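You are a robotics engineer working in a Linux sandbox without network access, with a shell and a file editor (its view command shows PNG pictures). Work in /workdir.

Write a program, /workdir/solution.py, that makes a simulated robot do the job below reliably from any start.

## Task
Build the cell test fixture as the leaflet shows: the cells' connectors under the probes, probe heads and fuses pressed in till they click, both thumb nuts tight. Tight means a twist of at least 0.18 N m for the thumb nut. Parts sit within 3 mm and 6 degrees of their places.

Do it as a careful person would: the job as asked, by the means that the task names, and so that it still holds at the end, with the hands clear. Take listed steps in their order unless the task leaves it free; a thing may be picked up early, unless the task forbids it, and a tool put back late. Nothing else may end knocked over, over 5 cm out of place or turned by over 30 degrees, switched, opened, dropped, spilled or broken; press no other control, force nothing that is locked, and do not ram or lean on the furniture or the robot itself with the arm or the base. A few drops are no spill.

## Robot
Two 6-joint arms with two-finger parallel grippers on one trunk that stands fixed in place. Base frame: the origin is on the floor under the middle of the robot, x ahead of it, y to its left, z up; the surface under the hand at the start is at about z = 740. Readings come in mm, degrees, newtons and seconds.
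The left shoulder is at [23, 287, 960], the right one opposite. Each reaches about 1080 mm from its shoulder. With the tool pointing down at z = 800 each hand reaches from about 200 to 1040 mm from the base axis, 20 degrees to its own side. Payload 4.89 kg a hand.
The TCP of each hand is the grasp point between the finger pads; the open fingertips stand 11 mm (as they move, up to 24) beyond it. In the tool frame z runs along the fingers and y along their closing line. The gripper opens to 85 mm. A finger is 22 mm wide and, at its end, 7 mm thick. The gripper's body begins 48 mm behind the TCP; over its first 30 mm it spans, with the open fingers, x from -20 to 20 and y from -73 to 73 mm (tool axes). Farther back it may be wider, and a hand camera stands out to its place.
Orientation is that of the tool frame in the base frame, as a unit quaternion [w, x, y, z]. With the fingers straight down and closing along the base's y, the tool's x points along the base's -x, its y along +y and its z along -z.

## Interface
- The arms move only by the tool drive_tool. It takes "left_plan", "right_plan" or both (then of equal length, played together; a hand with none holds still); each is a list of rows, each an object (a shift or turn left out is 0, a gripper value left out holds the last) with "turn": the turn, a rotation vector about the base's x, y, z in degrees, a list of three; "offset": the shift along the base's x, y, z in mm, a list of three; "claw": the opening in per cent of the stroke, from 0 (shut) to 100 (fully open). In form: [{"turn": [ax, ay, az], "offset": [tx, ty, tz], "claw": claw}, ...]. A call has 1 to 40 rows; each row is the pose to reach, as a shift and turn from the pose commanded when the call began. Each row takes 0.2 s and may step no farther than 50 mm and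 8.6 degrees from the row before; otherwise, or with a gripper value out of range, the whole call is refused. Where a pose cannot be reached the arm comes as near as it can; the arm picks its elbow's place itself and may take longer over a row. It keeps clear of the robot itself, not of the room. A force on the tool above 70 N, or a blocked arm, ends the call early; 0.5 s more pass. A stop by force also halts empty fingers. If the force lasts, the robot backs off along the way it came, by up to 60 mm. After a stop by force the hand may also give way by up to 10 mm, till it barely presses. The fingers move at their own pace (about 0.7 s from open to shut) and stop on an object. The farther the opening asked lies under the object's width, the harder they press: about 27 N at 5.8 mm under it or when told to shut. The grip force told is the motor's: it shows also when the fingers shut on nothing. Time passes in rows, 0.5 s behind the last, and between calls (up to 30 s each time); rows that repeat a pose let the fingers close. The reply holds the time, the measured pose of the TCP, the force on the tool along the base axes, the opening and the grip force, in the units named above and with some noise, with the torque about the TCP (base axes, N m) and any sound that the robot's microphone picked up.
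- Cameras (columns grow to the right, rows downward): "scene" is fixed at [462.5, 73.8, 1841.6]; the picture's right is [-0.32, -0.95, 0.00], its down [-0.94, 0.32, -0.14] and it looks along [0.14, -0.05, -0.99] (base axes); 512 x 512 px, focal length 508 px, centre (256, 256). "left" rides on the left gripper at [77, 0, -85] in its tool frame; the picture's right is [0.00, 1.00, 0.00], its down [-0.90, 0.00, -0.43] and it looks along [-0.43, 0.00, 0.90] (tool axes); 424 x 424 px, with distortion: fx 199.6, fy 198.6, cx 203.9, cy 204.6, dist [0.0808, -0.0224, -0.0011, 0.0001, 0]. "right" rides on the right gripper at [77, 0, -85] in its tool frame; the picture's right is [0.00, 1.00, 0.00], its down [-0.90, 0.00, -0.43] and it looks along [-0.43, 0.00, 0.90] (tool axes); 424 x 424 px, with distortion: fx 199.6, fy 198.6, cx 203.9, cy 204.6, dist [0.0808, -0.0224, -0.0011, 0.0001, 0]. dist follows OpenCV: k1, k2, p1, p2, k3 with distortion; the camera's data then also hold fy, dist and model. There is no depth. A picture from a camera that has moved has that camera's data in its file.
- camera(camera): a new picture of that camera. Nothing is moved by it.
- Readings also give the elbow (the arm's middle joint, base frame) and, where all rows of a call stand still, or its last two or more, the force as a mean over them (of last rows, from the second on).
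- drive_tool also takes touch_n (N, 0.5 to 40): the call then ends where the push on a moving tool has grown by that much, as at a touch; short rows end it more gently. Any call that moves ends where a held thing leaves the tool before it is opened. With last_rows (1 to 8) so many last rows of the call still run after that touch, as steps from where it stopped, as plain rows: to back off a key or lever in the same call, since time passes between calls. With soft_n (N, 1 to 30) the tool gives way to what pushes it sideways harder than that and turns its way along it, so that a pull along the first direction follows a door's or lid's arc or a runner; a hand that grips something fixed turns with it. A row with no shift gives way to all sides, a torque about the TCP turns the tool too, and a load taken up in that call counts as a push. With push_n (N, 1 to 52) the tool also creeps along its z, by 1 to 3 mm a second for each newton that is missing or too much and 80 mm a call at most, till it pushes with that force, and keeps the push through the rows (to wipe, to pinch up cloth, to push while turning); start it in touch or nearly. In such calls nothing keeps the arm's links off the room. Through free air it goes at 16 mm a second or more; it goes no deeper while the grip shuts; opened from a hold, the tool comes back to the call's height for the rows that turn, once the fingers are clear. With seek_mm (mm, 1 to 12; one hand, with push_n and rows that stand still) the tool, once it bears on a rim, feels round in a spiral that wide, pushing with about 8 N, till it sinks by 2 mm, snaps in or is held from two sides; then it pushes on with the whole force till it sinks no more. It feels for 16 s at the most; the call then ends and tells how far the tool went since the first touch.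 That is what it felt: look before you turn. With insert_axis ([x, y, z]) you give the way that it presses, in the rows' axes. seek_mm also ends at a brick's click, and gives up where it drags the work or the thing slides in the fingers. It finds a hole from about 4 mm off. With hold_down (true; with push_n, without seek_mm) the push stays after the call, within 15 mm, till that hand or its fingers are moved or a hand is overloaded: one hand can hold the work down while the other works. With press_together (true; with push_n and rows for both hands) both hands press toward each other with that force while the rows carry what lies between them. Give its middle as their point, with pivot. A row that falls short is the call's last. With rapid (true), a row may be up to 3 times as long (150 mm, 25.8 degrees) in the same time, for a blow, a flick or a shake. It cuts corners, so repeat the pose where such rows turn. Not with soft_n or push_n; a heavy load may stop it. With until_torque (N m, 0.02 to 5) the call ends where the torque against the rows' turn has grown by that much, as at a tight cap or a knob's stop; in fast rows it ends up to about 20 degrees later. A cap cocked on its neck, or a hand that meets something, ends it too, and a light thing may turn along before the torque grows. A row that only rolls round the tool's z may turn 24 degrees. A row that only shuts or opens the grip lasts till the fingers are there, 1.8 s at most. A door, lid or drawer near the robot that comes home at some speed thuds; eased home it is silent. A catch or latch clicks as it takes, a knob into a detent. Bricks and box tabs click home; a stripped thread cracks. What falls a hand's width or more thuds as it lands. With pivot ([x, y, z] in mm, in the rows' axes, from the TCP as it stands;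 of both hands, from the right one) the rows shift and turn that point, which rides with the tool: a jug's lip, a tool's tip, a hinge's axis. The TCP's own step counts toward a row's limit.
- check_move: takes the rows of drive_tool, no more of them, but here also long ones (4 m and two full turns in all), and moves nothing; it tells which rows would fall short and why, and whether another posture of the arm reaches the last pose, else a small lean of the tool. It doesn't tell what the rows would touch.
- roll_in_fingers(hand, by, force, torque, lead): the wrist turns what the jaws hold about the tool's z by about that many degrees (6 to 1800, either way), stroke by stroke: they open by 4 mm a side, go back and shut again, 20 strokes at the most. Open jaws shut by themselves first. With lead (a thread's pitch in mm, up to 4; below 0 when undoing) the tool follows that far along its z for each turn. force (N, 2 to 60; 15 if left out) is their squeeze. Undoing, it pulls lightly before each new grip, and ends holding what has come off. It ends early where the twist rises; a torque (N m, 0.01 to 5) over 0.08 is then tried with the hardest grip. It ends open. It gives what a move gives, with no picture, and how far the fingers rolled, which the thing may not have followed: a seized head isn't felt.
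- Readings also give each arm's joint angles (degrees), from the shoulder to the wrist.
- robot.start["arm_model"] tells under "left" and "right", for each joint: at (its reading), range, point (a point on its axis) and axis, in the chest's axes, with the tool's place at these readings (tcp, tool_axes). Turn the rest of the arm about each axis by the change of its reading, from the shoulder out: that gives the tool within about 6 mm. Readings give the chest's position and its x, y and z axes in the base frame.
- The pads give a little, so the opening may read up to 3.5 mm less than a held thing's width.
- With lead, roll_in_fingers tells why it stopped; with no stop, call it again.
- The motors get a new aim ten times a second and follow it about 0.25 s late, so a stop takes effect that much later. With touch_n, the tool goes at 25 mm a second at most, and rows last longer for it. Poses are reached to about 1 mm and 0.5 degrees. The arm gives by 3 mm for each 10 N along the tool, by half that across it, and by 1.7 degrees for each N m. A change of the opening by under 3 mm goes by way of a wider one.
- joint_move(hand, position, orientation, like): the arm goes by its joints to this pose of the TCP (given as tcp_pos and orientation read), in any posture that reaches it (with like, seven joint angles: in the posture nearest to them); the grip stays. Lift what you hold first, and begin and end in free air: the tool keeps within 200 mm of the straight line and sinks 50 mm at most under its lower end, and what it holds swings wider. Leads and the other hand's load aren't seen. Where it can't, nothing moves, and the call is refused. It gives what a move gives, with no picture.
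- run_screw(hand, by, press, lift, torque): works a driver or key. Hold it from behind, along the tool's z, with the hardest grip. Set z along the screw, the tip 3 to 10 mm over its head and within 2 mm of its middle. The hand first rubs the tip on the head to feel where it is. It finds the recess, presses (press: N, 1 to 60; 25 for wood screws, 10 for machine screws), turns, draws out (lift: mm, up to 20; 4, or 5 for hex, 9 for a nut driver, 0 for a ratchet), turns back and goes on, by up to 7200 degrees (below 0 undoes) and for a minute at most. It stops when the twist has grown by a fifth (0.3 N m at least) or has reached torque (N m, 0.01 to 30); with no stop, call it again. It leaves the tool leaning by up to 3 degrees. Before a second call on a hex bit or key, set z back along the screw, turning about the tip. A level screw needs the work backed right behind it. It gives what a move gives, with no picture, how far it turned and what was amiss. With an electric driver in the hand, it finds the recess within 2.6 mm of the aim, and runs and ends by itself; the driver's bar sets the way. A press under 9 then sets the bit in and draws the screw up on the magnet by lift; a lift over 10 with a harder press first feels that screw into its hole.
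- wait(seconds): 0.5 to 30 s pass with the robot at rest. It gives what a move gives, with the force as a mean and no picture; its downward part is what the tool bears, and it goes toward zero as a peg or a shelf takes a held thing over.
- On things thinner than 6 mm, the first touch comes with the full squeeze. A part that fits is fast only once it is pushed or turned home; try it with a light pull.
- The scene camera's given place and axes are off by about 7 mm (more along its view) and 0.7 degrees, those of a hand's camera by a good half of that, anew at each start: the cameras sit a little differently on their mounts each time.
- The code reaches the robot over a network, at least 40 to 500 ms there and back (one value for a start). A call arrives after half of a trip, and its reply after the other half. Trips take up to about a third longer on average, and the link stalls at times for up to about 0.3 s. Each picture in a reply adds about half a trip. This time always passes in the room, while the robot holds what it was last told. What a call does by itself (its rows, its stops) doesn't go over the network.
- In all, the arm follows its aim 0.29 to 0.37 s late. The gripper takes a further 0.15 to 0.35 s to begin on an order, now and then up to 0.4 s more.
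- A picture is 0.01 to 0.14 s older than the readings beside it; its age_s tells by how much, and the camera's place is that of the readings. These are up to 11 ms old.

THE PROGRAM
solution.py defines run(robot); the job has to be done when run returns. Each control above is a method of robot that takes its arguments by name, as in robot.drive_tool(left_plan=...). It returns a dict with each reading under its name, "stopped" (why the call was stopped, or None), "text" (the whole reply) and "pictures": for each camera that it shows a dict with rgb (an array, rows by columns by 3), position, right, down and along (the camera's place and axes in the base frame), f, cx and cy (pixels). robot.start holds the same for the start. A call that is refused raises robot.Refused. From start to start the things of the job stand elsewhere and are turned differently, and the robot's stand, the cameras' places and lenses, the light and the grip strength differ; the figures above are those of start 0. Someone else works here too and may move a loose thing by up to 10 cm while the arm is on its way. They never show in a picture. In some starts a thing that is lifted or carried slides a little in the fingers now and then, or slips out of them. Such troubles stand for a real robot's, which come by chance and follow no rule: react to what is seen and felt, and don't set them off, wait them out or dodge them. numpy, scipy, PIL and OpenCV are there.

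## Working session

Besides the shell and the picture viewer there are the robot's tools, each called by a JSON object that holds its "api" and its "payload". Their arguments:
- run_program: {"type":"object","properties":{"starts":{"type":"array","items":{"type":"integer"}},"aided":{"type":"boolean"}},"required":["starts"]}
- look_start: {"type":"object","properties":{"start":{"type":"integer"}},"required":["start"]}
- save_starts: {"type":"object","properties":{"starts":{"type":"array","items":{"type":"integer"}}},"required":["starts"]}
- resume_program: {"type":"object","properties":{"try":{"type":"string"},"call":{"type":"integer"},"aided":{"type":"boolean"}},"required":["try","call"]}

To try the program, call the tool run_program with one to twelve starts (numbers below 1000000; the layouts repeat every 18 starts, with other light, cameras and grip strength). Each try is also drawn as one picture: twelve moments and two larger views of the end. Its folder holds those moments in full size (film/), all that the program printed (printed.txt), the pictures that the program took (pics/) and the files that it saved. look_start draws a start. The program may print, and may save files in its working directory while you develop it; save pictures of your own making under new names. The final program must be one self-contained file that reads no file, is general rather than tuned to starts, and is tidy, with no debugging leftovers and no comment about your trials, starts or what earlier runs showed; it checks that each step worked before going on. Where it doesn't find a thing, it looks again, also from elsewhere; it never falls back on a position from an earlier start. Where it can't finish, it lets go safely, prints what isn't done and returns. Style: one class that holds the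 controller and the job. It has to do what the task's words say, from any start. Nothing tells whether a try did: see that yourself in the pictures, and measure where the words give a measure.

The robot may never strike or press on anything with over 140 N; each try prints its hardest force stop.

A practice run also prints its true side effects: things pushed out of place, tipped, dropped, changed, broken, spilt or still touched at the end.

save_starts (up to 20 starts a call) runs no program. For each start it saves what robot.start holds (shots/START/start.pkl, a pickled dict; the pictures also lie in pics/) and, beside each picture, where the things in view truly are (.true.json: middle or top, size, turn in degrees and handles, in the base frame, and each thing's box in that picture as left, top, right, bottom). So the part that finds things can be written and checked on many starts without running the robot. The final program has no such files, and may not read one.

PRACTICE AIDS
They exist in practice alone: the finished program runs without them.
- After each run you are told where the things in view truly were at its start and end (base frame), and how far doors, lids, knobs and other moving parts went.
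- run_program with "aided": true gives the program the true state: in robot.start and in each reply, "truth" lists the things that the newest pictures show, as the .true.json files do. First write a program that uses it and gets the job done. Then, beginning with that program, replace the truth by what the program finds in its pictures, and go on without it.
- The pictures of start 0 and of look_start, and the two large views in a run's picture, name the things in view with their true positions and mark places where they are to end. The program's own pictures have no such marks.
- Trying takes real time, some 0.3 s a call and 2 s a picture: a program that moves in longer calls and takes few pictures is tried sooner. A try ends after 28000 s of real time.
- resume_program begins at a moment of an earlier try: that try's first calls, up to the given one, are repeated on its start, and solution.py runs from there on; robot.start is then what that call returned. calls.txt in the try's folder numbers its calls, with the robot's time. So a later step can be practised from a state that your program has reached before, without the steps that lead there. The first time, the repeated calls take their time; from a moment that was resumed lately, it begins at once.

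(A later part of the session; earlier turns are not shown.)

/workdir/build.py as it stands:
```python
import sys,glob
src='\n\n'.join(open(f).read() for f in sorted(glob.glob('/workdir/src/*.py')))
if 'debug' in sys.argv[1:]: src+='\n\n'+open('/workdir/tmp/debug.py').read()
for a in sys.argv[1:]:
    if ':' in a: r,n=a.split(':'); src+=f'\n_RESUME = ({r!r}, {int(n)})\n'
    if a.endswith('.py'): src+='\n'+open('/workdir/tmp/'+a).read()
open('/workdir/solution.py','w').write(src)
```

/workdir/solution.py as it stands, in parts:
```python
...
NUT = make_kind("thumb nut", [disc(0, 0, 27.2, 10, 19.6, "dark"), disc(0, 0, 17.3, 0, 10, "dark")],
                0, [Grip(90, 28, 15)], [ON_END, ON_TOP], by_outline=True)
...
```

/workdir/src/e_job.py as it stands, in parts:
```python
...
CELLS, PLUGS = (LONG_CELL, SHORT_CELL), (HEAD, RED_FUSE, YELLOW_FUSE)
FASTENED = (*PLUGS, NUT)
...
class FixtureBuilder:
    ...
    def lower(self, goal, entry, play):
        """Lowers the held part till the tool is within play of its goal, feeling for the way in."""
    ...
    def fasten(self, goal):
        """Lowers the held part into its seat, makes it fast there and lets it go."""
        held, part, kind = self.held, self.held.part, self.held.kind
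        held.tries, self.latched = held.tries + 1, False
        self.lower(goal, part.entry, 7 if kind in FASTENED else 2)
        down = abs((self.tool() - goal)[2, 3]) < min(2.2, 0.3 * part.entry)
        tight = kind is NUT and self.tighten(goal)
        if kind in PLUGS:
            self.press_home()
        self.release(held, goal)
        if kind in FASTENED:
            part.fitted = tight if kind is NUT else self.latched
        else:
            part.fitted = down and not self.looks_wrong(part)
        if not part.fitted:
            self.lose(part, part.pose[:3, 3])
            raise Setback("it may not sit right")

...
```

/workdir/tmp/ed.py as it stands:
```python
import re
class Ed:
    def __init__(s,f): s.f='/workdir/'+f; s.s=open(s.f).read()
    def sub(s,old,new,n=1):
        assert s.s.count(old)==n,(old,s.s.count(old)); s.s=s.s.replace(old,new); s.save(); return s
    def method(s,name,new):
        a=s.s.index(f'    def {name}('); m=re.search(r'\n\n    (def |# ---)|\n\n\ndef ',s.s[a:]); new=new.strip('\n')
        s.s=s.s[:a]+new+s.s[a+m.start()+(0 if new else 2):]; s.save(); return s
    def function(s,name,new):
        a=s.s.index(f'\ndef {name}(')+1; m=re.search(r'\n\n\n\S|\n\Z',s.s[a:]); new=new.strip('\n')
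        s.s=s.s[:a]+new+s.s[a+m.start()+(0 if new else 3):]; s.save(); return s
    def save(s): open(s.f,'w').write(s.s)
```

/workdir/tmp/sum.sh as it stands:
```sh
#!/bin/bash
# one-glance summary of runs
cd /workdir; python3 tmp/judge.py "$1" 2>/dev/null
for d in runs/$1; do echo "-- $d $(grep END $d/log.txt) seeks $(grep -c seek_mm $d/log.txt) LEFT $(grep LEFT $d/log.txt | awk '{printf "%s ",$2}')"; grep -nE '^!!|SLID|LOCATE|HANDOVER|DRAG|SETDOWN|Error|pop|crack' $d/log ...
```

```bash
cd /workdir && ls runs | tail -12; for d in runs/016*; do echo $d; awk '/== thumb nut/,/== red fuse/' $d/log.txt | grep -E 'push_n|roll|LEFT' | cut -c1-210; done
```

```text
013_start7
013_start9
014_start2
015_start0
015_start1
015_start14
015_start5
015_start8
016_start1
016_start14
016_start27
016_start29
runs/016_start1
runs/016_start14
  #378 r driv n14 0.0,0.0,0.0 {'push_n': 5} -> 845.2,-50.3,844.1 F -3.2,-1.8,4.4 T -0.02,0.09,-0.01 w 27.6 25.8 
  #379 r roll n1  {'by': 1800, 'torque': 0.32, 'lead': 1.25} -> 845.1,-50.2,840.7 F 0.4,-0.8,1.0 T 0.00,0.00,0.01 w 41.8 0.1 fingers rolled: 1060.0 | strokes: 7
  #380 r roll n1  {'by': 1800, 'torque': 0.32, 'lead': 1.25} -> 845.2,-50.3,838.5 F -0.1,-0.2,-0.7 T 0.02,0.00,-0.01 w 41.8 0.0 fingers rolled: 910.0 | strokes: 6
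  #381 r roll n1  {'by': 1800, 'torque': 0.32, 'lead': 1.25} -> 845.0,-50.2,837.4 F -0.8,-0.1,-0.5 T 0.00,0.01,0.02 w 41.8 0.1 fingers rolled: 180.0 | strokes: 4 | stopped: the twist at the wrist rose to the to
  LEFT -0.0
  #401 r driv n9 0.0,0.0,0.0 {'push_n': 5} -> 542.7,-6.4,773.3 F -0.5,-1.4,4.5 T -0.04,0.05,-0.01 w 28.0 25.4 
  LEFT -0.3
  #428 l driv n14 0.0,0.0,0.0 {'push_n': 5} -> 844.9,129.8,844.4 F -1.2,0.4,3.7 T -0.02,0.02,-0.05 w 27.7 25.7 
  #429 l driv n8 0.0,0.0,0.0 {'push_n': 9} -> 844.9,129.8,844.3 F -3.4,1.0,9.8 T -0.01,0.04,-0.02 w 27.7 25.4 
  #430 l driv n8 0.0,0.0,0.0 {'push_n': 9, 'seek_mm': 2} -> 844.6,129.8,844.3 F 0.6,-0.7,1.1 T 0.05,-0.02,0.03 w 27.7 25.7 the left tool went since the first touch: [-0.2, 0.0, 0.0] | stopped in row 8 (left han
  #431 l driv n8 0.0,0.0,0.0 {'push_n': 9} -> 844.6,129.8,844.3 F -1.2,0.5,9.0 T 0.02,0.09,-0.04 w 27.7 25.3 
  #432 l driv n8 0.0,0.0,0.0 {'push_n': 9, 'seek_mm': 4} -> 844.7,129.8,844.3 F -0.3,0.6,2.0 T -0.04,-0.03,0.02 w 27.7 26.0 the left tool went since the first touch: [0.1, 0.0, 0.0] | stopped in row 8 (left han
  #433 l driv n8 0.0,0.0,0.0 {'push_n': 9} -> 844.7,129.8,844.3 F -2.8,0.4,9.0 T 0.01,0.10,-0.02 w 27.7 25.9 
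  #434 l roll n1  {'by': 1800, 'torque': 0.32, 'lead': 1.25} -> 844.9,129.6,841.3 F -0.6,0.5,-0.4 T -0.04,0.01,-0.01 w 41.8 0.1 fingers rolled: 1060.0 | strokes: 7
  #435 l roll n1  {'by': 1800, 'torque': 0.32, 'lead': 1.25} -> 844.5,131.0,839.0 F -0.7,1.1,0.1 T 0.00,0.00,0.04 w 41.8 0.1 fingers rolled: 900.0 | strokes: 6
  #436 l roll n1  {'by': 1800, 'torque': 0.32, 'lead': 1.25} -> 845.0,130.0,838.6 F 0.8,0.1,0.4 T -0.01,-0.01,0.00 w 41.8 0.0 fingers rolled: 181.0 | strokes: 4 | stopped: the twist at the wrist rose to the tor
  LEFT 1.6
runs/016_start27
  #464 r driv n14 0.0,0.0,0.0 {'push_n': 5} -> 548.8,185.4,845.0 F -0.8,-0.6,4.5 T -0.03,0.02,-0.03 w 27.6 21.0 
  #465 r roll n1  {'by': 1800, 'torque': 0.32, 'lead': 1.25} -> 548.9,185.5,841.2 F -0.4,-0.4,0.9 T -0.01,0.00,-0.03 w 41.6 0.0 fingers rolled: 1050.0 | strokes: 7
  #466 r roll n1  {'by': 1800, 'torque': 0.32, 'lead': 1.25} -> 549.0,184.7,837.8 F -1.2,0.7,-0.4 T 0.01,0.01,0.01 w 41.6 0.0 fingers rolled: 900.0 | strokes: 6
  #467 r roll n1  {'by': 1800, 'torque': 0.32, 'lead': 1.25} -> 549.0,185.7,837.6 F -0.5,0.2,-0.9 T 0.00,0.04,0.01 w 41.9 0.1 fingers rolled: 200.0 | strokes: 4 | stopped: the twist at the wrist rose to the tor
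  LEFT -1.2
  #490 l driv n14 0.0,0.0,0.0 {'push_n': 5} -> 724.9,223.1,844.2 F -1.9,0.2,6.1 T 0.01,0.06,0.02 w 27.7 21.1 
  #491 l driv n8 0.0,0.0,0.0 {'push_n': 9} -> 724.9,223.1,844.2 F -2.0,0.1,8.2 T 0.00,0.08,0.01 w 27.7 20.8 
  #492 l driv n8 0.0,0.0,0.0 {'push_n': 9, 'seek_mm': 2} -> 724.9,223.2,844.0 F -2.6,-3.8,7.4 T 0.00,0.04,0.03 w 27.7 20.8 the left tool went since the first touch: [0.1, 0.0, -0.2]
  #493 l roll n1  {'by': 1800, 'torque': 0.32, 'lead': 1.25} -> 724.9,223.3,842.2 F 0.2,0.3,-0.1 T -0.01,-0.01,0.04 w 41.6 0.0 fingers rolled: 1040.0 | strokes: 7
  #494 l roll n1  {'by': 1800, 'torque': 0.32, 'lead': 1.25} -> 725.8,223.2,840.4 F 0.3,-0.2,-0.6 T 0.00,0.00,0.02 w 41.6 0.0 fingers rolled: 900.0 | strokes: 6
  #495 l roll n1  {'by': 1800, 'torque': 0.32, 'lead': 1.25} -> 726.0,223.4,840.0 F -0.5,0.5,-0.4 T -0.01,-0.02,0.00 w 41.9 0.1 fingers rolled: 200.0 | strokes: 4 | stopped: the twist at the wrist rose to the t
  LEFT 2.9
runs/016_start29
  #337 r driv n14 0.0,0.0,0.0 {'push_n': 5} -> 693.9,-50.6,843.4 F -3.9,-3.2,5.1 T -0.06,0.07,-0.04 w 28.1 43.5 
  #338 r driv n8 0.0,0.0,0.0 {'push_n': 9} -> 693.8,-50.7,843.4 F -2.2,-0.9,8.1 T -0.08,0.10,-0.07 w 28.1 43.5 
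  #339 r driv n8 0.0,0.0,0.0 {'push_n': 9, 'seek_mm': 2} -> 693.6,-50.8,843.4 F 1.0,1.6,0.8 T 0.02,-0.01,-0.04 w 28.1 44.1 the right tool went since the first touch: [-0.2, -0.1, 0.0] | stopped in row 8 (right 
  #340 r driv n8 0.0,0.0,0.0 {'push_n': 9} -> 693.6,-50.8,843.4 F -2.9,-1.8,10.5 T -0.03,0.09,-0.02 w 28.1 43.5 
  #341 r driv n8 0.0,0.0,0.0 {'push_n': 9, 'seek_mm': 4} -> 693.5,-50.9,843.3 F -0.1,0.8,0.3 T 0.01,0.01,0.01 w 28.1 43.7 the right tool went since the first touch: [-0.1, -0.1, -0.1] | stopped in row 8 (right 
  #342 r driv n8 0.0,0.0,0.0 {'push_n': 9} -> 693.5,-50.9,843.3 F -1.9,-0.4,8.3 T -0.03,0.06,-0.04 w 27.6 44.0 
  #343 r roll n1  {'by': 1800, 'torque': 0.32, 'lead': 1.25} -> 694.9,-50.5,840.9 F -0.1,0.1,0.7 T 0.01,0.00,0.02 w 40.9 0.1 fingers rolled: 1060.0 | strokes: 7
  #344 r roll n1  {'by': 1800, 'torque': 0.32, 'lead': 1.25} -> 695.5,-49.4,838.8 F -0.3,0.4,-0.4 T 0.01,-0.01,0.01 w 40.9 0.1 fingers rolled: 900.0 | strokes: 6
  #345 r roll n1  {'by': 1800, 'torque': 0.32, 'lead': 1.25} -> 694.8,-50.3,838.4 F -1.1,-0.5,0.6 T 0.00,-0.02,0.00 w 40.9 0.1 fingers rolled: 181.0 | strokes: 4 | stopped: the twist at the wrist rose to the to
  LEFT 2.2
  #365 r driv n14 0.0,0.0,0.0 {'push_n': 5} -> 694.4,129.3,843.4 F -2.6,0.2,5.3 T -0.01,0.00,-0.01 w 27.6 43.7 
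  #366 r driv n8 0.0,0.0,0.0 {'push_n': 9} -> 694.4,129.2,843.4 F -4.2,-0.6,8.9 T -0.07,0.04,0.00 w 27.6 43.9 
  #367 r driv n8 0.0,0.0,0.0 {'push_n': 9, 'seek_mm': 2} -> 694.1,129.1,843.4 F 0.6,0.6,1.5 T 0.00,-0.01,0.02 w 27.6 44.0 the right tool went since the first touch: [-0.3, -0.1, 0.0] | stopped in row 8 (right h
  #368 r driv n8 0.0,0.0,0.0 {'push_n': 9} -> 694.1,129.1,843.4 F -1.7,-1.5,8.9 T -0.06,0.08,-0.02 w 27.6 43.9 
  #369 r driv n8 0.0,0.0,0.0 {'push_n': 9, 'seek_mm': 4} -> 693.9,129.0,843.4 F -0.5,-0.2,0.9 T 0.01,0.03,-0.01 w 27.6 43.7 the right tool went since the first touch: [-0.2, -0.1, 0.0] | stopped in row 8 (right
  #370 r driv n8 0.0,0.0,0.0 {'push_n': 9} -> 693.9,129.0,843.4 F -2.1,-1.3,7.7 T -0.02,0.08,0.01 w 27.6 43.4 
  #371 r roll n1  {'by': 1800, 'torque': 0.32, 'lead': 1.25} -> 694.7,129.8,840.6 F -0.1,0.5,0.2 T 0.00,-0.01,0.04 w 41.2 0.0 fingers rolled: 1050.0 | strokes: 7
  #372 r roll n1  {'by': 1800, 'torque': 0.32, 'lead': 1.25} -> 694.6,129.7,837.4 F -0.5,0.6,-0.4 T -0.03,0.03,0.00 w 41.2 0.1 fingers rolled: 900.0 | strokes: 6
  #373 r roll n1  {'by': 1800, 'torque': 0.32, 'lead': 1.25} -> 694.4,130.0,837.4 F -0.5,-0.1,0.3 T 0.00,0.02,-0.01 w 41.7 0.1 fingers rolled: 202.0 | strokes: 4 | stopped: the twist at the wrist rose to the to
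  LEFT 1.4
```

```bash
cd /workdir && python3 - <<'E'
exec(open('tmp/ed.py').read())
Ed('src/e_job.py').sub("self.lower(goal, part.entry, 7 if kind in FASTENED else 2)","self.lower(goal, part.entry, 8.3 if kind is NUT else 7 if kind in PLUGS else 2)")
E
python3 build.py debug && python3 -m pyflakes solution.py | head
```

```text
python3.13: No module named pyflakes
```

{"api": "run_program", "payload": {"starts": [1,39,40,42,43,46], "aided": true}}

```text
start 1: the program ran to its end; ended at 1353 s after 549 calls; force stops 0; side effects: none; picture: runs/017_start1/film.png
truly, at the start (base frame, mm): fixture base middle [651.0, 126.0, 776.0], turned 80.0 degrees; long cell nest middle [1048.0, 385.0, 747.0], turned 22.0 degrees; long reference cell middle [884.0, 433.0, 756.0], turned 4.0 degrees; short cell nest middle [625.0, 347.0, 747.0], turned -76.0 degrees; short reference cell middle [890.0, 347.0, 756.0], turned 4.0 degrees; probe bar middle [884.0, 100.0, 749.0], turned -86.0 degrees; spacer sleeve middle [895.0, -66.0, 753.0], turned -75.0 degrees; clamp bush middle [620.0, -244.0, 745.0], turned -21.0 degrees; spacer sleeve middle [736.0, -43.0, 753.0], turned 119.0 degrees; clamp bush middle [841.0, -204.0, 745.0], turned 124.0 degrees; thumb nut middle [967.0, -299.0, 750.0], turned 77.0 degrees; probe head middle [845.0, -100.0, 759.0], turned -71.0 degrees; thumb nut middle [659.0, -338.0, 750.0], turned 22.0 degrees; probe head middle [789.0, 49.0, 759.0], turned -121.0 degrees; red fuse plug middle [971.0, -171.0, 755.0], turned 55.0 degrees; yellow fuse plug middle [677.0, -228.0, 755.0], turned 61.0 degrees
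truly, at the end (base frame, mm): fixture base middle [650.0, 125.0, 776.0], turned 80.0 degrees; long cell nest middle [633.0, 83.0, 765.0], turned -100.0 degrees; long reference cell middle [632.0, 84.0, 769.0], turned 169.0 degrees; short cell nest middle [631.0, 152.0, 765.0], turned -100.0 degrees; short reference cell middle [630.0, 153.0, 769.0], turned 170.0 degrees; probe bar middle [609.0, 134.0, 793.0], turned -100.0 degrees; thumb nut middle [625.0, 222.0, 814.0], turned 138.0 degrees; probe head middle [615.0, 167.0, 791.0], turned 79.0 degrees; thumb nut middle [592.0, 44.0, 814.0], turned 50.0 degrees; probe head middle [602.0, 100.0, 791.0], turned -100.0 degrees; red fuse plug middle [701.0, 157.0, 776.0], turned 80.0 degrees; yellow fuse plug middle [709.0, 198.0, 776.0], turned 80.0 degrees
The fixture is built.

start 39: the program ran to its end; ended at 1297 s after 455 calls; force stops 0; side effects: none; picture: runs/017_start39/film.png
truly, at the start (base frame, mm): fixture base middle [653.0, 140.0, 776.0], turned -90.0 degrees; long cell nest middle [595.0, 436.0, 747.0], turned -167.0 degrees; long reference cell middle [768.0, 454.0, 756.0], turned -10.0 degrees; short cell nest middle [471.0, 149.0, 747.0], turned -21.0 degrees; short reference cell middle [753.0, 369.0, 756.0], turned -10.0 degrees; probe bar middle [765.0, 134.0, 749.0], turned -85.0 degrees; spacer sleeve middle [765.0, -163.0, 753.0], turned 71.0 degrees; clamp bush middle [687.0, -50.0, 745.0], turned 170.0 degrees; spacer sleeve middle [722.0, -8.0, 753.0], turned -170.0 degrees; clamp bush middle [918.0, -86.0, 745.0], turned -15.0 degrees; thumb nut middle [738.0, -229.0, 750.0], turned -29.0 degrees; probe head middle [477.0, 44.0, 759.0], turned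 11.0 degrees; thumb nut middle [455.0, -166.0, 750.0], turned 160.0 degrees; probe head middle [719.0, -112.0, 759.0], turned -43.0 degrees; red fuse plug middle [645.0, -39.0, 755.0], turned 57.0 degrees; yellow fuse plug middle [580.0, -283.0, 755.0], turned -143.0 degrees
truly, at the end (base frame, mm): fixture base middle [653.0, 140.0, 776.0], turned -90.0 degrees; long cell nest middle [662.0, 185.0, 765.0], turned 90.0 degrees; long reference cell middle [662.0, 185.0, 769.0], turned 0.0 degrees; short cell nest middle [677.0, 117.0, 765.0], turned -90.0 degrees; short reference cell middle [677.0, 117.0, 769.0], turned 0.0 degrees; probe bar middle [695.0, 139.0, 793.0], turned -90.0 degrees; spacer sleeve middle [695.0, 50.0, 771.0], turned 132.0 degrees; clamp bush middle [695.0, 50.0, 799.0], turned 171.0 degrees; spacer sleeve middle [695.0, 229.0, 771.0], turned -171.0 degrees; clamp bush middle [695.0, 230.0, 799.0], turned -43.0 degrees; thumb nut middle [695.0, 50.0, 814.0], turned 5.0 degrees; probe head middle [695.0, 105.0, 791.0], turned -89.0 degrees; thumb nut middle [695.0, 230.0, 814.0], turned -136.0 degrees; probe head middle [695.0, 173.0, 791.0], turned -90.0 degrees; red fuse plug middle [608.0, 100.0, 776.0], turned 90.0 degrees; yellow fuse plug middle [608.0, 58.0, 776.0], turned -90.0 degrees
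The fixture is built.

start 40: the program ran to its end; ended at 1195 s after 487 calls; force stops 0; side effects: none; picture: runs/017_start40/film.png
truly, at the start (base frame, mm): fixture base middle [703.0, 140.0, 776.0], turned -90.0 degrees; long cell nest middle [625.0, 314.0, 747.0], turned 72.0 degrees; long reference cell middle [763.0, 480.0, 756.0], turned 1.0 degrees; short cell nest middle [644.0, 456.0, 747.0], turned 113.0 degrees; short reference cell middle [765.0, 394.0, 756.0], turned 1.0 degrees; probe bar middle [822.0, 74.0, 749.0], turned -89.0 degrees; spacer sleeve middle [603.0, 21.0, 753.0], turned -148.0 degrees; clamp bush middle [797.0, -275.0, 745.0], turned 64.0 degrees; spacer sleeve middle [544.0, -61.0, 753.0], turned 119.0 degrees; clamp bush middle [715.0, -190.0, 745.0], turned 164.0 degrees; thumb nut middle [712.0, -56.0, 750.0], turned 74.0 degrees; probe head middle [696.0, -136.0, 759.0], turned -23.0 degrees; thumb nut middle [742.0, -317.0, 750.0], turned 133.0 degrees; probe head middle [582.0, -288.0, 759.0], turned -63.0 degrees; red fuse plug middle [894.0, -117.0, 755.0], turned 73.0 degrees; yellow fuse plug middle [819.0, -251.0, 755.0], turned 115.0 degrees
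truly, at the end (base frame, mm): fixture base middle [702.0, 140.0, 776.0], turned -90.0 degrees; long cell nest middle [712.0, 185.0, 765.0], turned 90.0 degrees; long reference cell middle [712.0, 185.0, 769.0], turned 0.0 degrees; short cell nest middle [727.0, 117.0, 765.0], turned 90.0 degrees; short reference cell middle [726.0, 118.0, 769.0], turned 0.0 degrees; probe bar middle [745.0, 139.0, 793.0], turned -90.0 degrees; spacer sleeve middle [745.0, 230.0, 771.0], turned 150.0 degrees; clamp bush middle [745.0, 50.0, 799.0], turned 62.0 degrees; spacer sleeve middle [745.0, 50.0, 771.0], turned 120.0 degrees; clamp bush middle [745.0, 230.0, 799.0], turned 160.0 degrees; thumb nut middle [745.0, 230.0, 814.0], turned 84.0 degrees; probe head middle [745.0, 105.0, 791.0], turned -90.0 degrees; thumb nut middle [745.0, 50.0, 814.0], turned 168.0 degrees; probe head middle [745.0, 173.0, 791.0], turned -90.0 degrees; red fuse plug middle [658.0, 100.0, 776.0], turned 90.0 degrees; yellow fuse plug middle [658.0, 58.0, 776.0], turned -90.0 degrees
The fixture is built.

start 42: the program ran to its end; ended at 2646 s after 807 calls; force stops 0; side effects: none; picture: runs/017_start42/film.png
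truly, at the start (base frame, mm): fixture base middle [573.0, 33.0, 776.0], turned 92.0 degrees; long cell nest middle [567.0, 316.0, 747.0], turned -4.0 degrees; long reference cell middle [822.0, 298.0, 756.0], turned -3.0 degrees; short cell nest middle [612.0, 199.0, 747.0], turned 6.0 degrees; short reference cell middle [817.0, 212.0, 756.0], turned -3.0 degrees; probe bar middle [840.0, 12.0, 749.0], turned -90.0 degrees; spacer sleeve middle [651.0, -149.0, 753.0], turned 142.0 degrees; clamp bush middle [800.0, -340.0, 745.0], turned -166.0 degrees; spacer sleeve middle [776.0, -257.0, 753.0], turned 165.0 degrees; clamp bush middle [794.0, -155.0, 745.0], turned -139.0 degrees; thumb nut middle [764.0, -447.0, 750.0], turned 143.0 degrees; probe head middle [775.0, 56.0, 759.0], turned -129.0 degrees; thumb nut middle [754.0, -105.0, 750.0], turned 8.0 degrees; probe head middle [689.0, 29.0, 759.0], turned -25.0 degrees; red fuse plug middle [832.0, -392.0, 755.0], turned -166.0 degrees; yellow fuse plug middle [579.0, -135.0, 755.0], turned 10.0 degrees
truly, at the end (base frame, mm): fixture base middle [572.0, 33.0, 776.0], turned 92.0 degrees; long cell nest middle [564.0, -12.0, 765.0], turned -88.0 degrees; long reference cell middle [564.0, -13.0, 769.0], turned -179.0 degrees; short cell nest middle [547.0, 55.0, 765.0], turned 90.0 degrees; short reference cell middle [546.0, 55.0, 769.0], turned 180.0 degrees; probe bar middle [530.0, 32.0, 793.0], turned -89.0 degrees; spacer sleeve middle [532.0, -59.0, 771.0], turned 144.0 degrees; thumb nut middle [527.0, 121.0, 814.0], turned -174.0 degrees; probe head middle [530.0, -2.0, 791.0], turned -89.0 degrees; thumb nut middle [532.0, -58.0, 814.0], turned 48.0 degrees; probe head middle [529.0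, 66.0, 791.0], turned 91.0 degrees; red fuse plug middle [615.0, 74.0, 776.0], turned -89.0 degrees; yellow fuse plug middle [614.0, 117.0, 776.0], turned 91.0 degrees; parts holder middle [650.0, -285.0, 753.0], turned -90.0 degrees
The fixture is built.

start 43: the program ran to its end; ended at 1644 s after 586 calls; force stops 0; side effects: none; picture: runs/017_start43/film.png
truly, at the start (base frame, mm): fixture base middle [564.0, 70.0, 776.0], turned -178.0 degrees; long cell nest middle [631.0, 402.0, 747.0], turned -149.0 degrees; long reference cell middle [758.0, 349.0, 756.0], turned -3.0 degrees; short cell nest middle [469.0, 227.0, 747.0], turned -165.0 degrees; short reference cell middle [754.0, 264.0, 756.0], turned -3.0 degrees; probe bar middle [755.0, -53.0, 749.0], turned -97.0 degrees; spacer sleeve middle [757.0, 84.0, 753.0], turned -19.0 degrees; clamp bush middle [655.0, -178.0, 745.0], turned 115.0 degrees; spacer sleeve middle [681.0, -91.0, 753.0], turned 118.0 degrees; clamp bush middle [935.0, -298.0, 745.0], turned 62.0 degrees; thumb nut middle [825.0, -287.0, 750.0], turned 15.0 degrees; probe head middle [791.0, -417.0, 759.0], turned -126.0 degrees; thumb nut middle [681.0, -38.0, 750.0], turned -160.0 degrees; probe head middle [748.0, -203.0, 759.0], turned -157.0 degrees; red fuse plug middle [700.0, 45.0, 755.0], turned -72.0 degrees; yellow fuse plug middle [737.0, -366.0, 755.0], turned 66.0 degrees
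truly, at the end (base frame, mm): fixture base middle [563.0, 70.0, 776.0], turned -178.0 degrees; long cell nest middle [609.0, 62.0, 765.0], turned -178.0 degrees; long reference cell middle [609.0, 63.0, 769.0], turned -88.0 degrees; short cell nest middle [542.0, 44.0, 765.0], turned -177.0 degrees; short reference cell middle [541.0, 45.0, 769.0], turned -88.0 degrees; probe bar middle [565.0, 28.0, 793.0], turned 2.0 degrees; spacer sleeve middle [475.0, 24.0, 771.0], turned 39.0 degrees; clamp bush middle [475.0, 23.0, 799.0], turned 145.0 degrees; clamp bush middle [655.0, 31.0, 799.0], turned 100.0 degrees; thumb nut middle [475.0, 24.0, 814.0], turned 58.0 degrees; probe head middle [531.0, 26.0, 791.0], turned -178.0 degrees; thumb nut middle [655.0, 31.0, 814.0], turned 152.0 degrees; probe head middle [599.0, 29.0, 791.0], turned -178.0 degrees; red fuse plug middle [522.0, 113.0, 776.0], turned 2.0 degrees; yellow fuse plug middle [480.0, 111.0, 776.0], turned -178.0 degrees; parts holder middle [600.0, -235.0, 753.0], turned -90.0 degrees
The fixture is built.

start 46: the program ran to its end; ended at 4095 s after 1487 calls; force stops 0; side effects: none; picture: runs/017_start46/film.png
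truly, at the start (base frame, mm): fixture base middle [803.0, 140.0, 776.0], turned -90.0 degrees; long cell nest middle [738.0, 325.0, 747.0], turned -148.0 degrees; long reference cell middle [943.0, 426.0, 756.0], turned -9.0 degrees; short cell nest middle [620.0, 79.0, 747.0], turned 104.0 degrees; short reference cell middle [929.0, 341.0, 756.0], turned -9.0 degrees; probe bar middle [943.0, 107.0, 749.0], turned 113.0 degrees; spacer sleeve middle [647.0, 167.0, 753.0], turned -1.0 degrees; clamp bush middle [821.0, -173.0, 745.0], turned -50.0 degrees; spacer sleeve middle [838.0, -50.0, 753.0], turned 94.0 degrees; clamp bush middle [819.0, -103.0, 745.0], turned -69.0 degrees; thumb nut middle [582.0, -57.0, 750.0], turned 62.0 degrees; probe head middle [926.0, -190.0, 759.0], turned -12.0 degrees; thumb nut middle [674.0, -33.0, 750.0], turned -49.0 degrees; probe head middle [835.0, -246.0, 759.0], turned -101.0 degrees; red fuse plug middle [667.0, -227.0, 755.0], turned -84.0 degrees; yellow fuse plug middle [794.0, -296.0, 755.0], turned 111.0 degrees
truly, at the end (base frame, mm): fixture base middle [803.0, 140.0, 776.0], turned -90.0 degrees; long cell nest middle [812.0, 185.0, 765.0], turned -90.0 degrees; long reference cell middle [812.0, 185.0, 769.0], turned 0.0 degrees; short cell nest middle [827.0, 117.0, 765.0], turned 90.0 degrees; short reference cell middle [827.0, 117.0, 769.0], turned 0.0 degrees; probe bar middle [943.0, 107.0, 749.0], turned 113.0 degrees; spacer sleeve middle [647.0, 167.0, 753.0], turned -1.0 degrees; clamp bush middle [821.0, -173.0, 745.0], turned -50.0 degrees; spacer sleeve middle [845.0, 50.0, 771.0], turned 96.0 degrees; clamp bush middle [819.0, -103.0, 745.0], turned -69.0 degrees; thumb nut middle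 [582.0, -57.0, 750.0], turned 62.0 degrees; probe head middle [926.0, -190.0, 759.0], turned -12.0 degrees; thumb nut middle [674.0, -33.0, 750.0], turned -49.0 degrees; probe head middle [835.0, -246.0, 759.0], turned -101.0 degrees; red fuse plug middle [667.0, -227.0, 755.0], turned -84.0 degrees; yellow fuse plug middle [794.0, -296.0, 755.0], turned 111.0 degrees
Not fitted: sleeve, bar, probe head, probe head, bush, bush, thumb nut, thumb nut, red fuse, yellow fuse.
```

```bash
cd /workdir; tmp/sum.sh '017*' 150
```

```text
017_start1 ok  long ne 0.7,-0.1 z0 y0 t0 | short n 0.7,-1.1 z0 y0 t0 | long ce 1.5,1.1 z0 y-1 t0 | short c 1.5,0.1 z0 y0 t0 | bar 1.7,-0.6 z0 y0 t0
017_start39 ok  long ne 0.0,-0.5 z0 y0 t0 | short n 0.4,-0.5 z0 y0 t0 | long ce 0.0,-0.5 z0 y0 t0 | short c 0.4,-0.5 z0 y0 t0 | bar 1.0,-0.5 z0 y0 t0
017_start40 ok  long ne 0.0,0.5 z0 y0 t0 | short n 0.4,0.5 z0 y0 t0 | long ce 0.0,0.5 z0 y0 t0 | short c -0.6,-0.5 z0 y0 t0 | bar 1.0,0.5 z0 y0 t0
017_start42 ok  long ne 0.3,0.1 z0 y0 t0 | short n 0.3,-0.3 z0 y-2 t0 | long ce -0.7,0.1 z0 y-1 t0 | short c 0.3,0.7 z0 y-2 t0 | bar 0.5,-0.5 z0 y-1 t0
017_start43 ok  long ne -0.7,0.1 z0 y0 t0 | short n -0.7,0.8 z0 y1 t0 | long ce -0.7,-0.9 z0 y0 t0 | short c 0.3,-0.3 z0 y0 t0 | bar -0.5,-0.5 z0 y0 t0
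017_start46 BAD long ne 0.0,-0.5 z0 y0 t0 | short n 0.4,-0.5 z0 y0 t0 | long ce 0.0,-0.5 z0 y0 t0 | short c 0.4,-0.5 z0 y0 t0 | **bar 33.0,97.5 z-44 y23 t0 | **probe h 296.0,80.5 z-32 y78 t0 | **probe h 364.0,80.5 z-32 y78 t0 | **bush 153.0,-26.5 z-54 y0 t0 | **bush 333.0,-26.5 z-54 y0 t0 | **thumb n 83.0,-171.5 z-64 y0 t0 | **thumb n 263.0,-171.5 z-64 y0 t0 | **red fus 327.0,-91.5 z-21 y6 t0 | **yellow  354.0,35.5 z-21 y21 t0
-- runs/017_start1 END calls 548 cpu 179 seeks 3 LEFT -0.2 -0.0 0.9 0.2 -0.5 0.4 -0.1 -0.5 -0.7 -1.0 -0.3 0.2 -2.0 0.1 -0.3 2.0 2.5 -0.1 0.1 
199:!! long cell: it slipped out of the fingers
208:  LOCATE True (544.9,-75.8,740.1 y-119.1 t0.0) err -0.1,0.2,0.5 yaw -0.1 tilt 0
435:  SLID -0.0,0.1,2.2 0.0,0.0,0.0 err -0.2,-0.1,0.5 yaw -0.4 tilt 0
436:!! probe head: it has slid in the fingers
466:!! bush: it is not quite where it was
476:!! bush: it is not quite where it was
-- runs/017_start39 END calls 454 cpu 131 seeks 0 LEFT -0.1 1.3 0.3 1.6 -0.5 0.5 0.7 0.3 0.7 0.1 0.1 0.2 2.8 0.0 0.9 
194:!! short cell: it may not sit right
203:  LOCATE True (676.6,117.0,766.6 y0.6 t0.0) err -0.4,0.0,0.1 yaw 0.6 tilt 0
-- runs/017_start40 END calls 486 cpu 149 seeks 1 LEFT 0.1 1.0 0.4 1.1 0.3 0.2 -0.5 0.3 0.0 0.2 0.1 0.9 2.0 0.1 0.5 
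116:!! short nest: it slipped out of the fingers
124:  LOCATE True (643.5,456.4,739.1 y-66.9 t0.0) err 0.5,-0.6,-0.7 yaw 0.1 tilt 0
136:!! short nest: it slipped out of the fingers
144:  LOCATE True (643.4,456.2,739.2 y116.5 t0.0) err 0.4,0.2,-0.6 yaw -0.5 tilt 0
302:!! bar: it slipped out of the fingers
310:  LOCATE True (811.5,73.1,739.6 y91.0 t0.0) err -0.5,0.1,-0.7 yaw -0.0 tilt 0
485:  SLID 0.0,0.1,2.3 -0.0,-0.0,-0.0 err -0.8,-0.3,-1.3 yaw 0.0 tilt 0
486:!! thumb nut: it has slid in the fingers
-- runs/017_start42 END calls 806 cpu 1009 seeks 0 LEFT 0.2 0.2 -0.3 -0.5 -4.5 0.3 -0.5 0.0 1.0 0.7 0.5 0.7 0.4 2.9 0.4 1.1 
113:!! short nest: it slipped out of the fingers
121:  LOCATE True (611.7,198.2,740.0 y8.8 t0.0) err -0.3,0.2,0.2 yaw -0.2 tilt 0
163:!! long cell: it slipped out of the fingers
171:  LOCATE True (824.2,314.4,751.5 y-2.7 t26.3) err 0.2,0.4,-0.3 yaw 0.3 tilt 24
173:  DRAG
182:!! long cell: no hand could take it where it lay
191:  LOCATE True (824.7,329.4,743.9 y-3.7 t0.8) err -0.4,0.4,0.4 yaw 0.3 tilt 0
193:  DRAG
202:!! long cell: no hand could take it where it lay
211:  LOCATE True (825.0,331.1,744.1 y-3.2 t1.7) err 0.0,0.0,0.6 yaw -0.2 tilt 0
213:  DRAG
222:!! long cell: no hand could take it where it lay
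231:  LOCATE True (825.4,332.3,744.2 y-3.0 t0.0) err 0.4,0.3,0.6 yaw 0.0 tilt 0
233:  DRAG
242:!! long cell: no hand could take it where it lay
251:  LOCATE True (825.6,333.3,744.4 y-2.9 t0.0) err -0.4,0.3,0.8 yaw 0.1 tilt 0
253:  DRAG
262:!! long cell: no hand could take it where it lay
271:  LOCATE True (825.8,334.0,743.9 y-3.1 t0.0) err -0.2,0.0,0.4 yaw -0.1 tilt 0
273:  DRAG
282:!! long cell: no hand could take it where it lay
291:  LOCATE True (826.2,334.5,743.8 y-3.0 t0.0) err 0.2,-0.5,0.2 yaw 0.0 tilt 0
293:  DRAG
302:!! long cell: no hand could take it where it lay
311:  LOCATE True (826.4,335.6,743.8 y-3.2 t0.0) err 0.4,-0.4,0.3 yaw -0.2 tilt 0
313:  DRAG
322:!! long cell: no hand could take it where it lay
331:  LOCATE True (826.5,336.3,743.8 y-3.4 t0.0) err 0.5,0.3,0.2 yaw -0.4 tilt 0
333:  DRAG
342:!! long cell: no hand could take it where it lay
351:  LOCATE True (826.7,336.9,744.0 y-3.5 t0.0) err -0.3,-0.1,0.4 yaw 0.5 tilt 0
353:  DRAG
362:!! long cell: no hand could take it where it lay
371:  LOCATE True (826.9,337.6,743.8 y-3.6 t0.0) err -0.1,-0.4,0.3 yaw 0.4 tilt 0
373:  DRAG
382:!! long cell: no hand could take it where it lay
391:  LOCATE True (827.1,338.3,743.9 y-3.8 t0.0) err 0.1,0.3,0.3 yaw 0.2 tilt 0
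402:!! long cell: the fingers did not close on it
411:  LOCATE True (827.2,338.2,744.0 y-3.8 t0.0) err 0.2,0.2,0.5 yaw 0.2 tilt 0
422:!! long cell: the fingers did not close on it
431:  LOCATE True (827.1,338.1,744.0 y-3.8 t0.0) err 0.1,0.1,0.4 yaw 0.2 tilt 0
447:!! long cell: it slipped out of the fingers
455:  LOCATE True (793.5,265.4,743.6 y-12.8 t0.0) err 0.5,-0.6,0.1 yaw 0.2 tilt 0
479:  SLID 5.7,0.0,2.9 0.0,10.8,0.1 err 1.8,0.3,-5.5 yaw 2.9 tilt 3
480:!! long cell: it has slid in the fingers
536:!! short cell: it is not where it was
544:  LOCATE True (817.5,198.6,752.4 y-3.6 t25.7) err 0.4,0.5,0.6 yaw 0.4 tilt 24
546:  DRAG
555:!! short cell: no hand could take it where it lay
564:  LOCATE True (799.6,181.8,743.6 y-4.5 t0.0) err -0.4,-0.2,0.1 yaw 0.5 tilt 0
566:  DRAG
575:!! short cell: no hand could take it where it lay
584:  LOCATE True (799.2,181.1,743.8 y-3.5 t0.0) err 0.2,0.1,0.2 yaw 0.5 tilt 0
595:!! short cell: the fingers did not close on it
604:  LOCATE True (800.4,181.0,744.1 y-3.4 t0.0) err 0.4,-0.0,0.5 yaw 0.6 tilt 0
630:  SLID 0.1,-0.3,6.1 -0.1,21.0,0.1 err 2.4,-1.2,-3.5 yaw 2.1 tilt 1
631:!! short cell: it has slid in the fingers
639:  SLID 2.4,-0.0,-1.3 -0.1,3.6,0.3 err 1.2,-0.1,0.0 yaw 2.1 tilt 22
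640:!! short cell: it has slid in the fingers
655:!! short cell: it may not sit right
664:  LOCATE True (546.5,55.0,767.3 y179.6 t0.0) err 0.5,0.0,0.8 yaw -0.4 tilt 0
-- runs/017_start43 END calls 585 cpu 396 seeks 2 LEFT -0.5 0.5 1.3 1.3 -0.1 0.2 -1.3 0.2 -0.3 -1.4 -0.7 3.0 0.5 -1.0 0.3 0.9 -0.2 
221:!! sleeve: it is not quite where it was
478:  SLID 0.0,0.1,3.2 -0.0,-0.0,-0.0 err -0.2,0.3,-0.4 yaw 0.6 tilt 1
479:!! red fuse: it has slid in the fingers
513:!! yellow fuse: it slipped out of the fingers
521:  LOCATE True (655.0,-205.1,747.3 y47.4 t90.0) err 1.1,0.9,1.3 yaw 0.4 tilt 90
523:  DRAG
532:!! yellow fuse: no hand could take it where it lay
541:  LOCATE True (654.4,-205.5,749.1 y-130.7 t97.9) err 0.4,-0.9,1.1 yaw 0.3 tilt 90
543:  DRAG
554:!! yellow fuse: no hand could take it where it lay
563:  LOCATE True (654.7,-205.6,749.2 y-129.7 t98.7) err 0.6,-0.2,0.9 yaw 0.3 tilt 90
565:  DRAG
576:!! yellow fuse: no hand could take it where it lay
585:  LOCATE True (655.3,-205.4,746.2 y-129.5 t90.0) err -0.1,-0.1,0.2 yaw 0.5 tilt 90
587:  DRAG
596:!! yellow fuse: no hand could take it where it lay
605:  LOCATE True (646.6,-203.6,746.2 y-154.8 t90.0) err 0.4,-0.3,0.2 yaw 1.2 tilt 90
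607:  DRAG
616:!! yellow fuse: no hand could take it where it lay
625:  LOCATE True (659.8,-199.3,753.2 y-158.3 t90.0) err 0.2,-0.6,0.2 yaw -70.3 tilt 90
640:!! yellow fuse: it slipped out of the fingers
648:  LOCATE True (641.0,-160.7,770.7 y5.0 t180.0) err -0.0,0.3,1.0 yaw 1.0 tilt 180
-- runs/017_start46 END calls 1486 cpu 601 seeks 0 LEFT -0.1 0.1 -1.0 0.9 0.2 
82:!! long nest: it is not quite where it was
160:  SLID -0.6,0.0,4.0 -0.0,-2.3,-0.1 err 1.4,-0.4,-1.9 yaw -0.0 tilt 1
161:!! long cell: it has slid in the fingers
219:!! sleeve: it is not where it was
227:  LOCATE False None 
234:  LOCATE False None 
259:  LOCATE False None 
268:  LOCATE False None 
279:  LOCATE True (838.0,-50.4,740.5 y-2.7 t0.0) err -0.0,-0.4,0.5 yaw 0.0 tilt 0
308:  DRAG
309:!! sleeve: no hand could take it where it lay
320:  LOCATE False None 
327:  LOCATE False None 
356:  LOCATE False None 
365:  LOCATE False None 
374:  LOCATE False None 
375:!! sleeve: it is not to be found
383:  LOCATE False None 
390:  LOCATE False None 
418:  LOCATE False None 
427:  LOCATE False None 
436:  LOCATE False None 
437:!! sleeve: it is not to be found
445:  LOCATE False None 
452:  LOCATE False None 
480:  LOCATE False None 
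489:  LOCATE False None 
498:  LOCATE False None 
499:!! sleeve: it is not to be found
507:  LOCATE False None 
514:  LOCATE False None 
542:  LOCATE False None 
552:  LOCATE False None 
561:  LOCATE False None 
562:!! sleeve: it is not to be found
570:  LOCATE False None 
577:  LOCATE False None 
605:  LOCATE False None 
615:  LOCATE False None 
624:  LOCATE False None 
625:!! sleeve: it is not to be found
633:  LOCATE False None 
640:  LOCATE False None 
668:  LOCATE False None 
677:  LOCATE False None 
686:  LOCATE False None 
687:!! sleeve: it is not to be found
695:  LOCATE False None 
702:  LOCATE False None 
730:  LOCATE False None 
739:  LOCATE False None 
748:  LOCATE False None 
749:!! sleeve: it is not to be found
757:  LOCATE False None 
764:  LOCATE False None 
792:  LOCATE False None 
801:  LOCATE False None 
810:  LOCATE False None 
811:!! sleeve: it is not to be found
819:  LOCATE False None 
826:  LOCATE False None 
854:  LOCATE False None 
863:  LOCATE False None 
872:  LOCATE False None 
873:!! sleeve: it is not to be found
881:  LOCATE False None 
888:  LOCATE False None 
916:  LOCATE False None 
926:  LOCATE False None 
935:  LOCATE False None 
936:!! sleeve: it is not to be found
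944:  LOCATE False None 
951:  LOCATE False None 
979:  LOCATE False None 
988:  LOCATE False None 
997:  LOCATE False None 
998:!! sleeve: it is not to be found
1006:  LOCATE False None 
1013:  LOCATE False None 
1041:  LOCATE False None 
1050:  LOCATE False None 
1059:  LOCATE False None 
1060:!! sleeve: it is not to be found
1069:  LOCATE False None 
1076:  LOCATE False None 
1104:  LOCATE False None 
1113:  LOCATE False None 
1122:  LOCATE False None 
1123:!! sleeve: it is not to be found
1131:  LOCATE False None 
1138:  LOCATE False None 
1166:  LOCATE False None 
1175:  LOCATE False None 
1185:  LOCATE False None 
1186:!! sleeve: it is not to be found
1194:  LOCATE False None 
1201:  LOCATE False None 
1229:  LOCATE False None 
1238:  LOCATE False None 
1247:  LOCATE False None 
1248:!! sleeve: it is not to be found
1256:  LOCATE False None 
1263:  LOCATE False None 
1291:  LOCATE False None 
1300:  LOCATE False None 
1309:  LOCATE False None 
1310:!! sleeve: it is not to be found
1318:  LOCATE False None 
1325:  LOCATE False None 
1353:  LOCATE False None 
1364:  LOCATE False None 
1373:  LOCATE False None 
1374:!! sleeve: it is not to be found
1382:  LOCATE False None 
1389:  LOCATE False None 
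1417:  LOCATE False None 
1426:  LOCATE False None 
1435:  LOCATE False None 
1436:!! sleeve: it is not to be found
1444:  LOCATE False None 
1451:  LOCATE False None 
1479:  LOCATE False None 
1488:  LOCATE False None 
1497:  LOCATE False None 
1498:!! sleeve: it is not to be found
1501:!! Not fitted: sleeve, bar, probe head, probe head, bush, bush, thumb nut, thumb nut, red fuse, yellow fuse.
```

View /workdir/runs/017_start46/film.png

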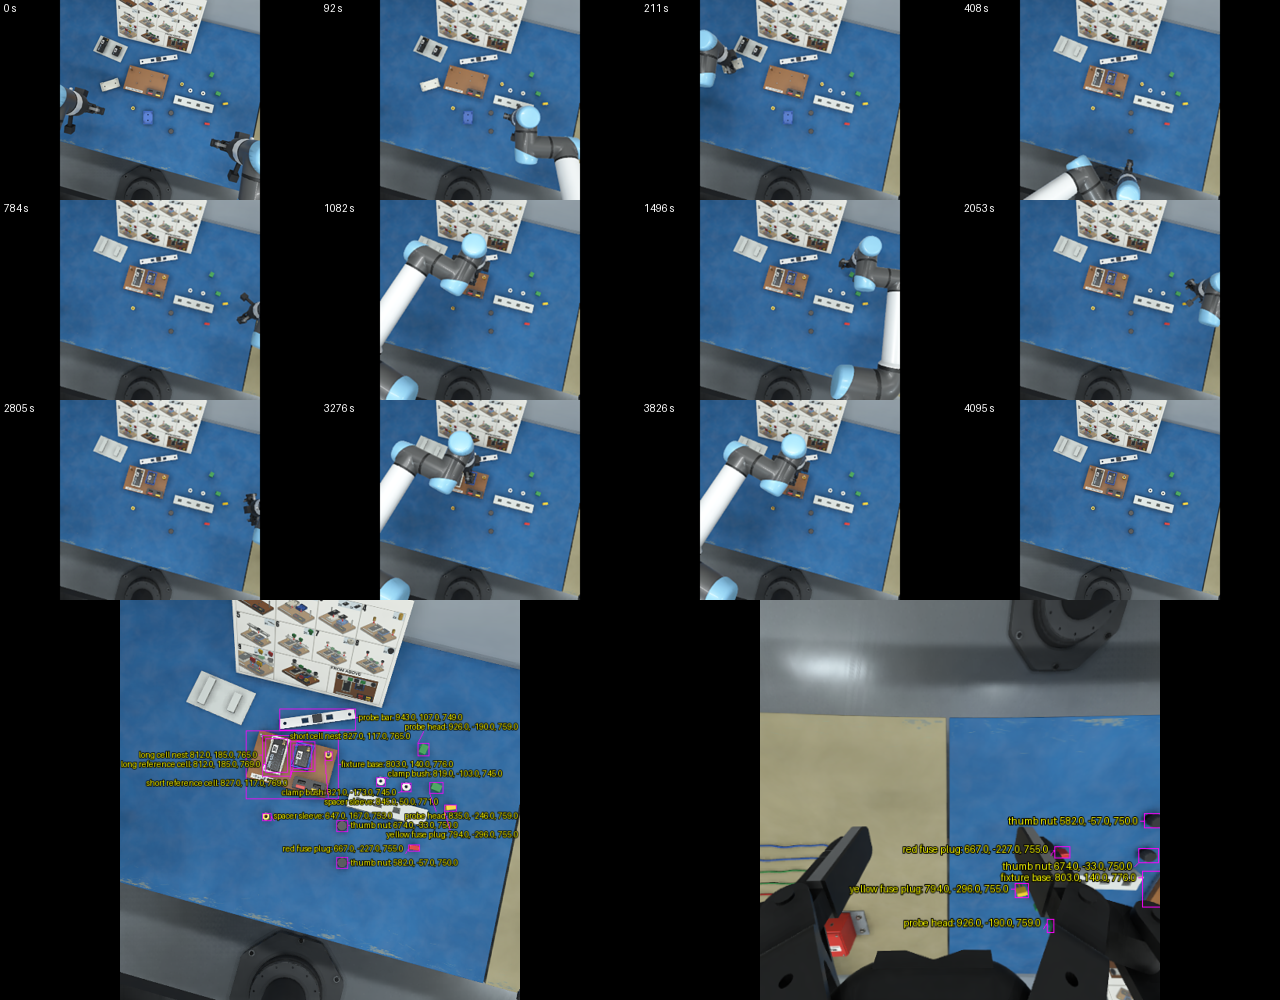

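```bash
cd /workdir && grep -nE 'search|LOCATE|recognise|==|!!|PLAN|CAL' runs/017_start46/log.txt | awk -F: '$1<380' | cut -c1-140 | grep -v 'nest\|cell'
```

```text
11:    search base span 640 0.72 (806.1,143.6,740.0 y-82.8 t0.0)
12:    search leaflet span 640 0.48 (584.1,-485.5,740.0 y-87.9 t0.0)
24:    search base span 640 0.74 (800.9,138.3,740.0 y-90.1 t0.0)
25:    search leaflet span 640 0.62 (1019.1,159.2,740.0 y2.5 t0.0)
26:    search parts holder span 640 0.60 (755.7,-135.8,740.0 y-92.2 t0.0)
32:    search bar span 640 0.73 (943.8,106.0,740.0 y113.2 t0.0)
45:  CAL right level 740.10 mount -3.82,-0.70,6.52,0.16,0.22,0.19
60:  CAL left level 739.90 mount 0.03,-1.32,-2.32,-0.23,-0.25,-0.06
61:    search probe head span 640 0.74 (932.1,-193.2,739.9 y176.0 t0.0)
62:    search probe head span 640 0.38 (839.7,-238.2,739.9 y81.2 t0.0)
63:    search red fuse span 640 0.32 (664.3,-238.2,739.9 y90.0 t0.0)
64:    search yellow fuse span 640 0.53 (647.7,167.1,739.9 y0.0 t0.0)
65:    search sleeve span 640 0.37 (389.3,-81.8,739.9 y0.0 t0.0)
66:    search sleeve span 640 0.36 (1076.7,-136.3,739.9 y0.0 t0.0)
67:    search thumb nut span 640 0.53 (579.0,-67.6,739.9 y0.0 t0.0)
68:    search thumb nut span 640 0.44 (669.0,-39.1,739.9 y0.0 t0.0)
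69:    search bush span 640 0.38 (704.6,349.6,739.9 y0.0 t0.0)
70:    search bush span 640 0.39 (728.3,366.2,739.9 y0.0 t0.0)
72:  PLAN left (0, 48.5, 4.5, 0, 1.5) open 14 lean 0/0 from (766.7,302.9,739.9 y30.2 t0.0) 0s
84:  PLAN left (0, 48.5, 4.5, 0, 1.5) open 14 lean 0/0 from (795.4,405.5,739.6 y34.2 t0.0) 0s
113:  PLAN left (0, 48.5, 4.5, 0, 1.5) open 14 lean 0/0 from (620.8,79.1,739.9 y104.5 t0.0) 0s
140:  PLAN left (90, 37.0, 1.6, 0, -0.6) open 14 lean 0/0 from (939.3,425.4,754.0 y-7.5 t0.0) 0s
178:  PLAN left (90, 37.9, 1.6, 0, -0.6) open 14 lean 0/0 from (926.9,342.8,754.0 y-7.7 t0.0) 0s
209:== sleeve at #169 t=370.8 cpu 60
210:  PLAN left (90, 18, 18, 0, 1.5) open 14 lean 0/0 from (389.3,-81.8,739.9 y-30.0 t0.0) 0s
215:    search sleeve span 20 0.15 (408.8,-65.3,739.9 y-30.0 t0.0)
217:    search sleeve span 130 0.24 (420.8,-67.3,739.9 y-30.0 t0.0)
219:!! sleeve: it is not where it was
220:== sleeve at #173 t=379.7 cpu 61
225:    search sleeve span 170 0.24 (558.8,-59.3,739.9 y0.0 t0.0)
226:    recognise 3s 
227:  LOCATE False None 
232:    search sleeve span 170 0.13 (558.8,-60.3,739.9 y0.0 t0.0)
233:    recognise 2s 
234:  LOCATE False None 
251:    search sleeve span 640 0.41 (846.8,-53.3,740.1 y0.0 t0.0)
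252:    search sleeve span 640 0.50 (833.2,-59.8,749.1 y30.0 t90.0)
257:    search sleeve span 170 0.38 (938.7,-164.3,740.1 y0.0 t0.0)
258:    recognise 3s 
259:  LOCATE False None 
260:    search sleeve span 640 0.43 (877.6,32.0,740.1 y0.0 t0.0)
261:    search sleeve span 640 0.48 (790.9,-305.3,749.1 y105.0 t90.0)
266:    search sleeve span 170 0.38 (641.4,-299.8,740.1 y0.0 t0.0)
267:    recognise 2s 
268:  LOCATE False None 
269:    search sleeve span 640 0.43 (877.6,32.0,740.1 y0.0 t0.0)
270:    search sleeve span 640 0.26 (870.5,23.7,749.1 y90.0 t90.0)
277:    search sleeve span 170 0.58 (838.1,-50.5,740.1 y0.0 t0.0)
278:    recognise 6s sup 0.91
279:  LOCATE True (838.0,-50.4,740.5 y-2.7 t0.0) err -0.0,-0.4,0.5 yaw 0.0 tilt 0
280:  PLAN left (90, 18, 18, 0, 1.5) open 14 lean 0/0 from (838.0,-50.4,740.5 y-32.7 t0.0) 0s
306:== sleeve at #257 t=603.3 cpu 93
307:  PLAN none
309:!! sleeve: no hand could take it where it lay
310:== sleeve at #257 t=603.3 cpu 97
318:    search sleeve span 170 0.38 (1026.2,-291.8,739.9 y0.0 t0.0)
319:    recognise 3s 
320:  LOCATE False None 
325:    search sleeve span 170 0.32 (1068.2,-210.8,740.1 y0.0 t0.0)
326:    recognise 3s 
327:  LOCATE False None 
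346:    search sleeve span 640 0.36 (1074.4,-136.3,739.9 y0.0 t0.0)
347:    search sleeve span 640 0.48 (794.4,-304.3,748.9 y135.0 t90.0)
354:    search sleeve span 170 0.38 (857.9,-428.8,739.9 y0.0 t0.0)
355:    recognise 2s 
356:  LOCATE False None 
357:    search sleeve span 640 0.36 (1074.4,-136.3,740.1 y0.0 t0.0)
358:    search sleeve span 640 0.25 (634.7,167.1,749.1 y0.0 t90.0)
363:    search sleeve span 170 0.38 (1026.9,-294.8,740.1 y0.0 t0.0)
364:    recognise 4s 
365:  LOCATE False None 
366:    search sleeve span 640 0.33 (761.5,-385.2,740.1 y0.0 t0.0)
367:    search sleeve span 640 0.25 (634.7,167.1,749.1 y0.0 t90.0)
372:    search sleeve span 170 0.38 (852.0,-275.7,740.1 y0.0 t0.0)
373:    recognise 3s 
374:  LOCATE False None 
375:!! sleeve: it is not to be found
376:== sleeve at #325 t=794.3 cpu 122
```

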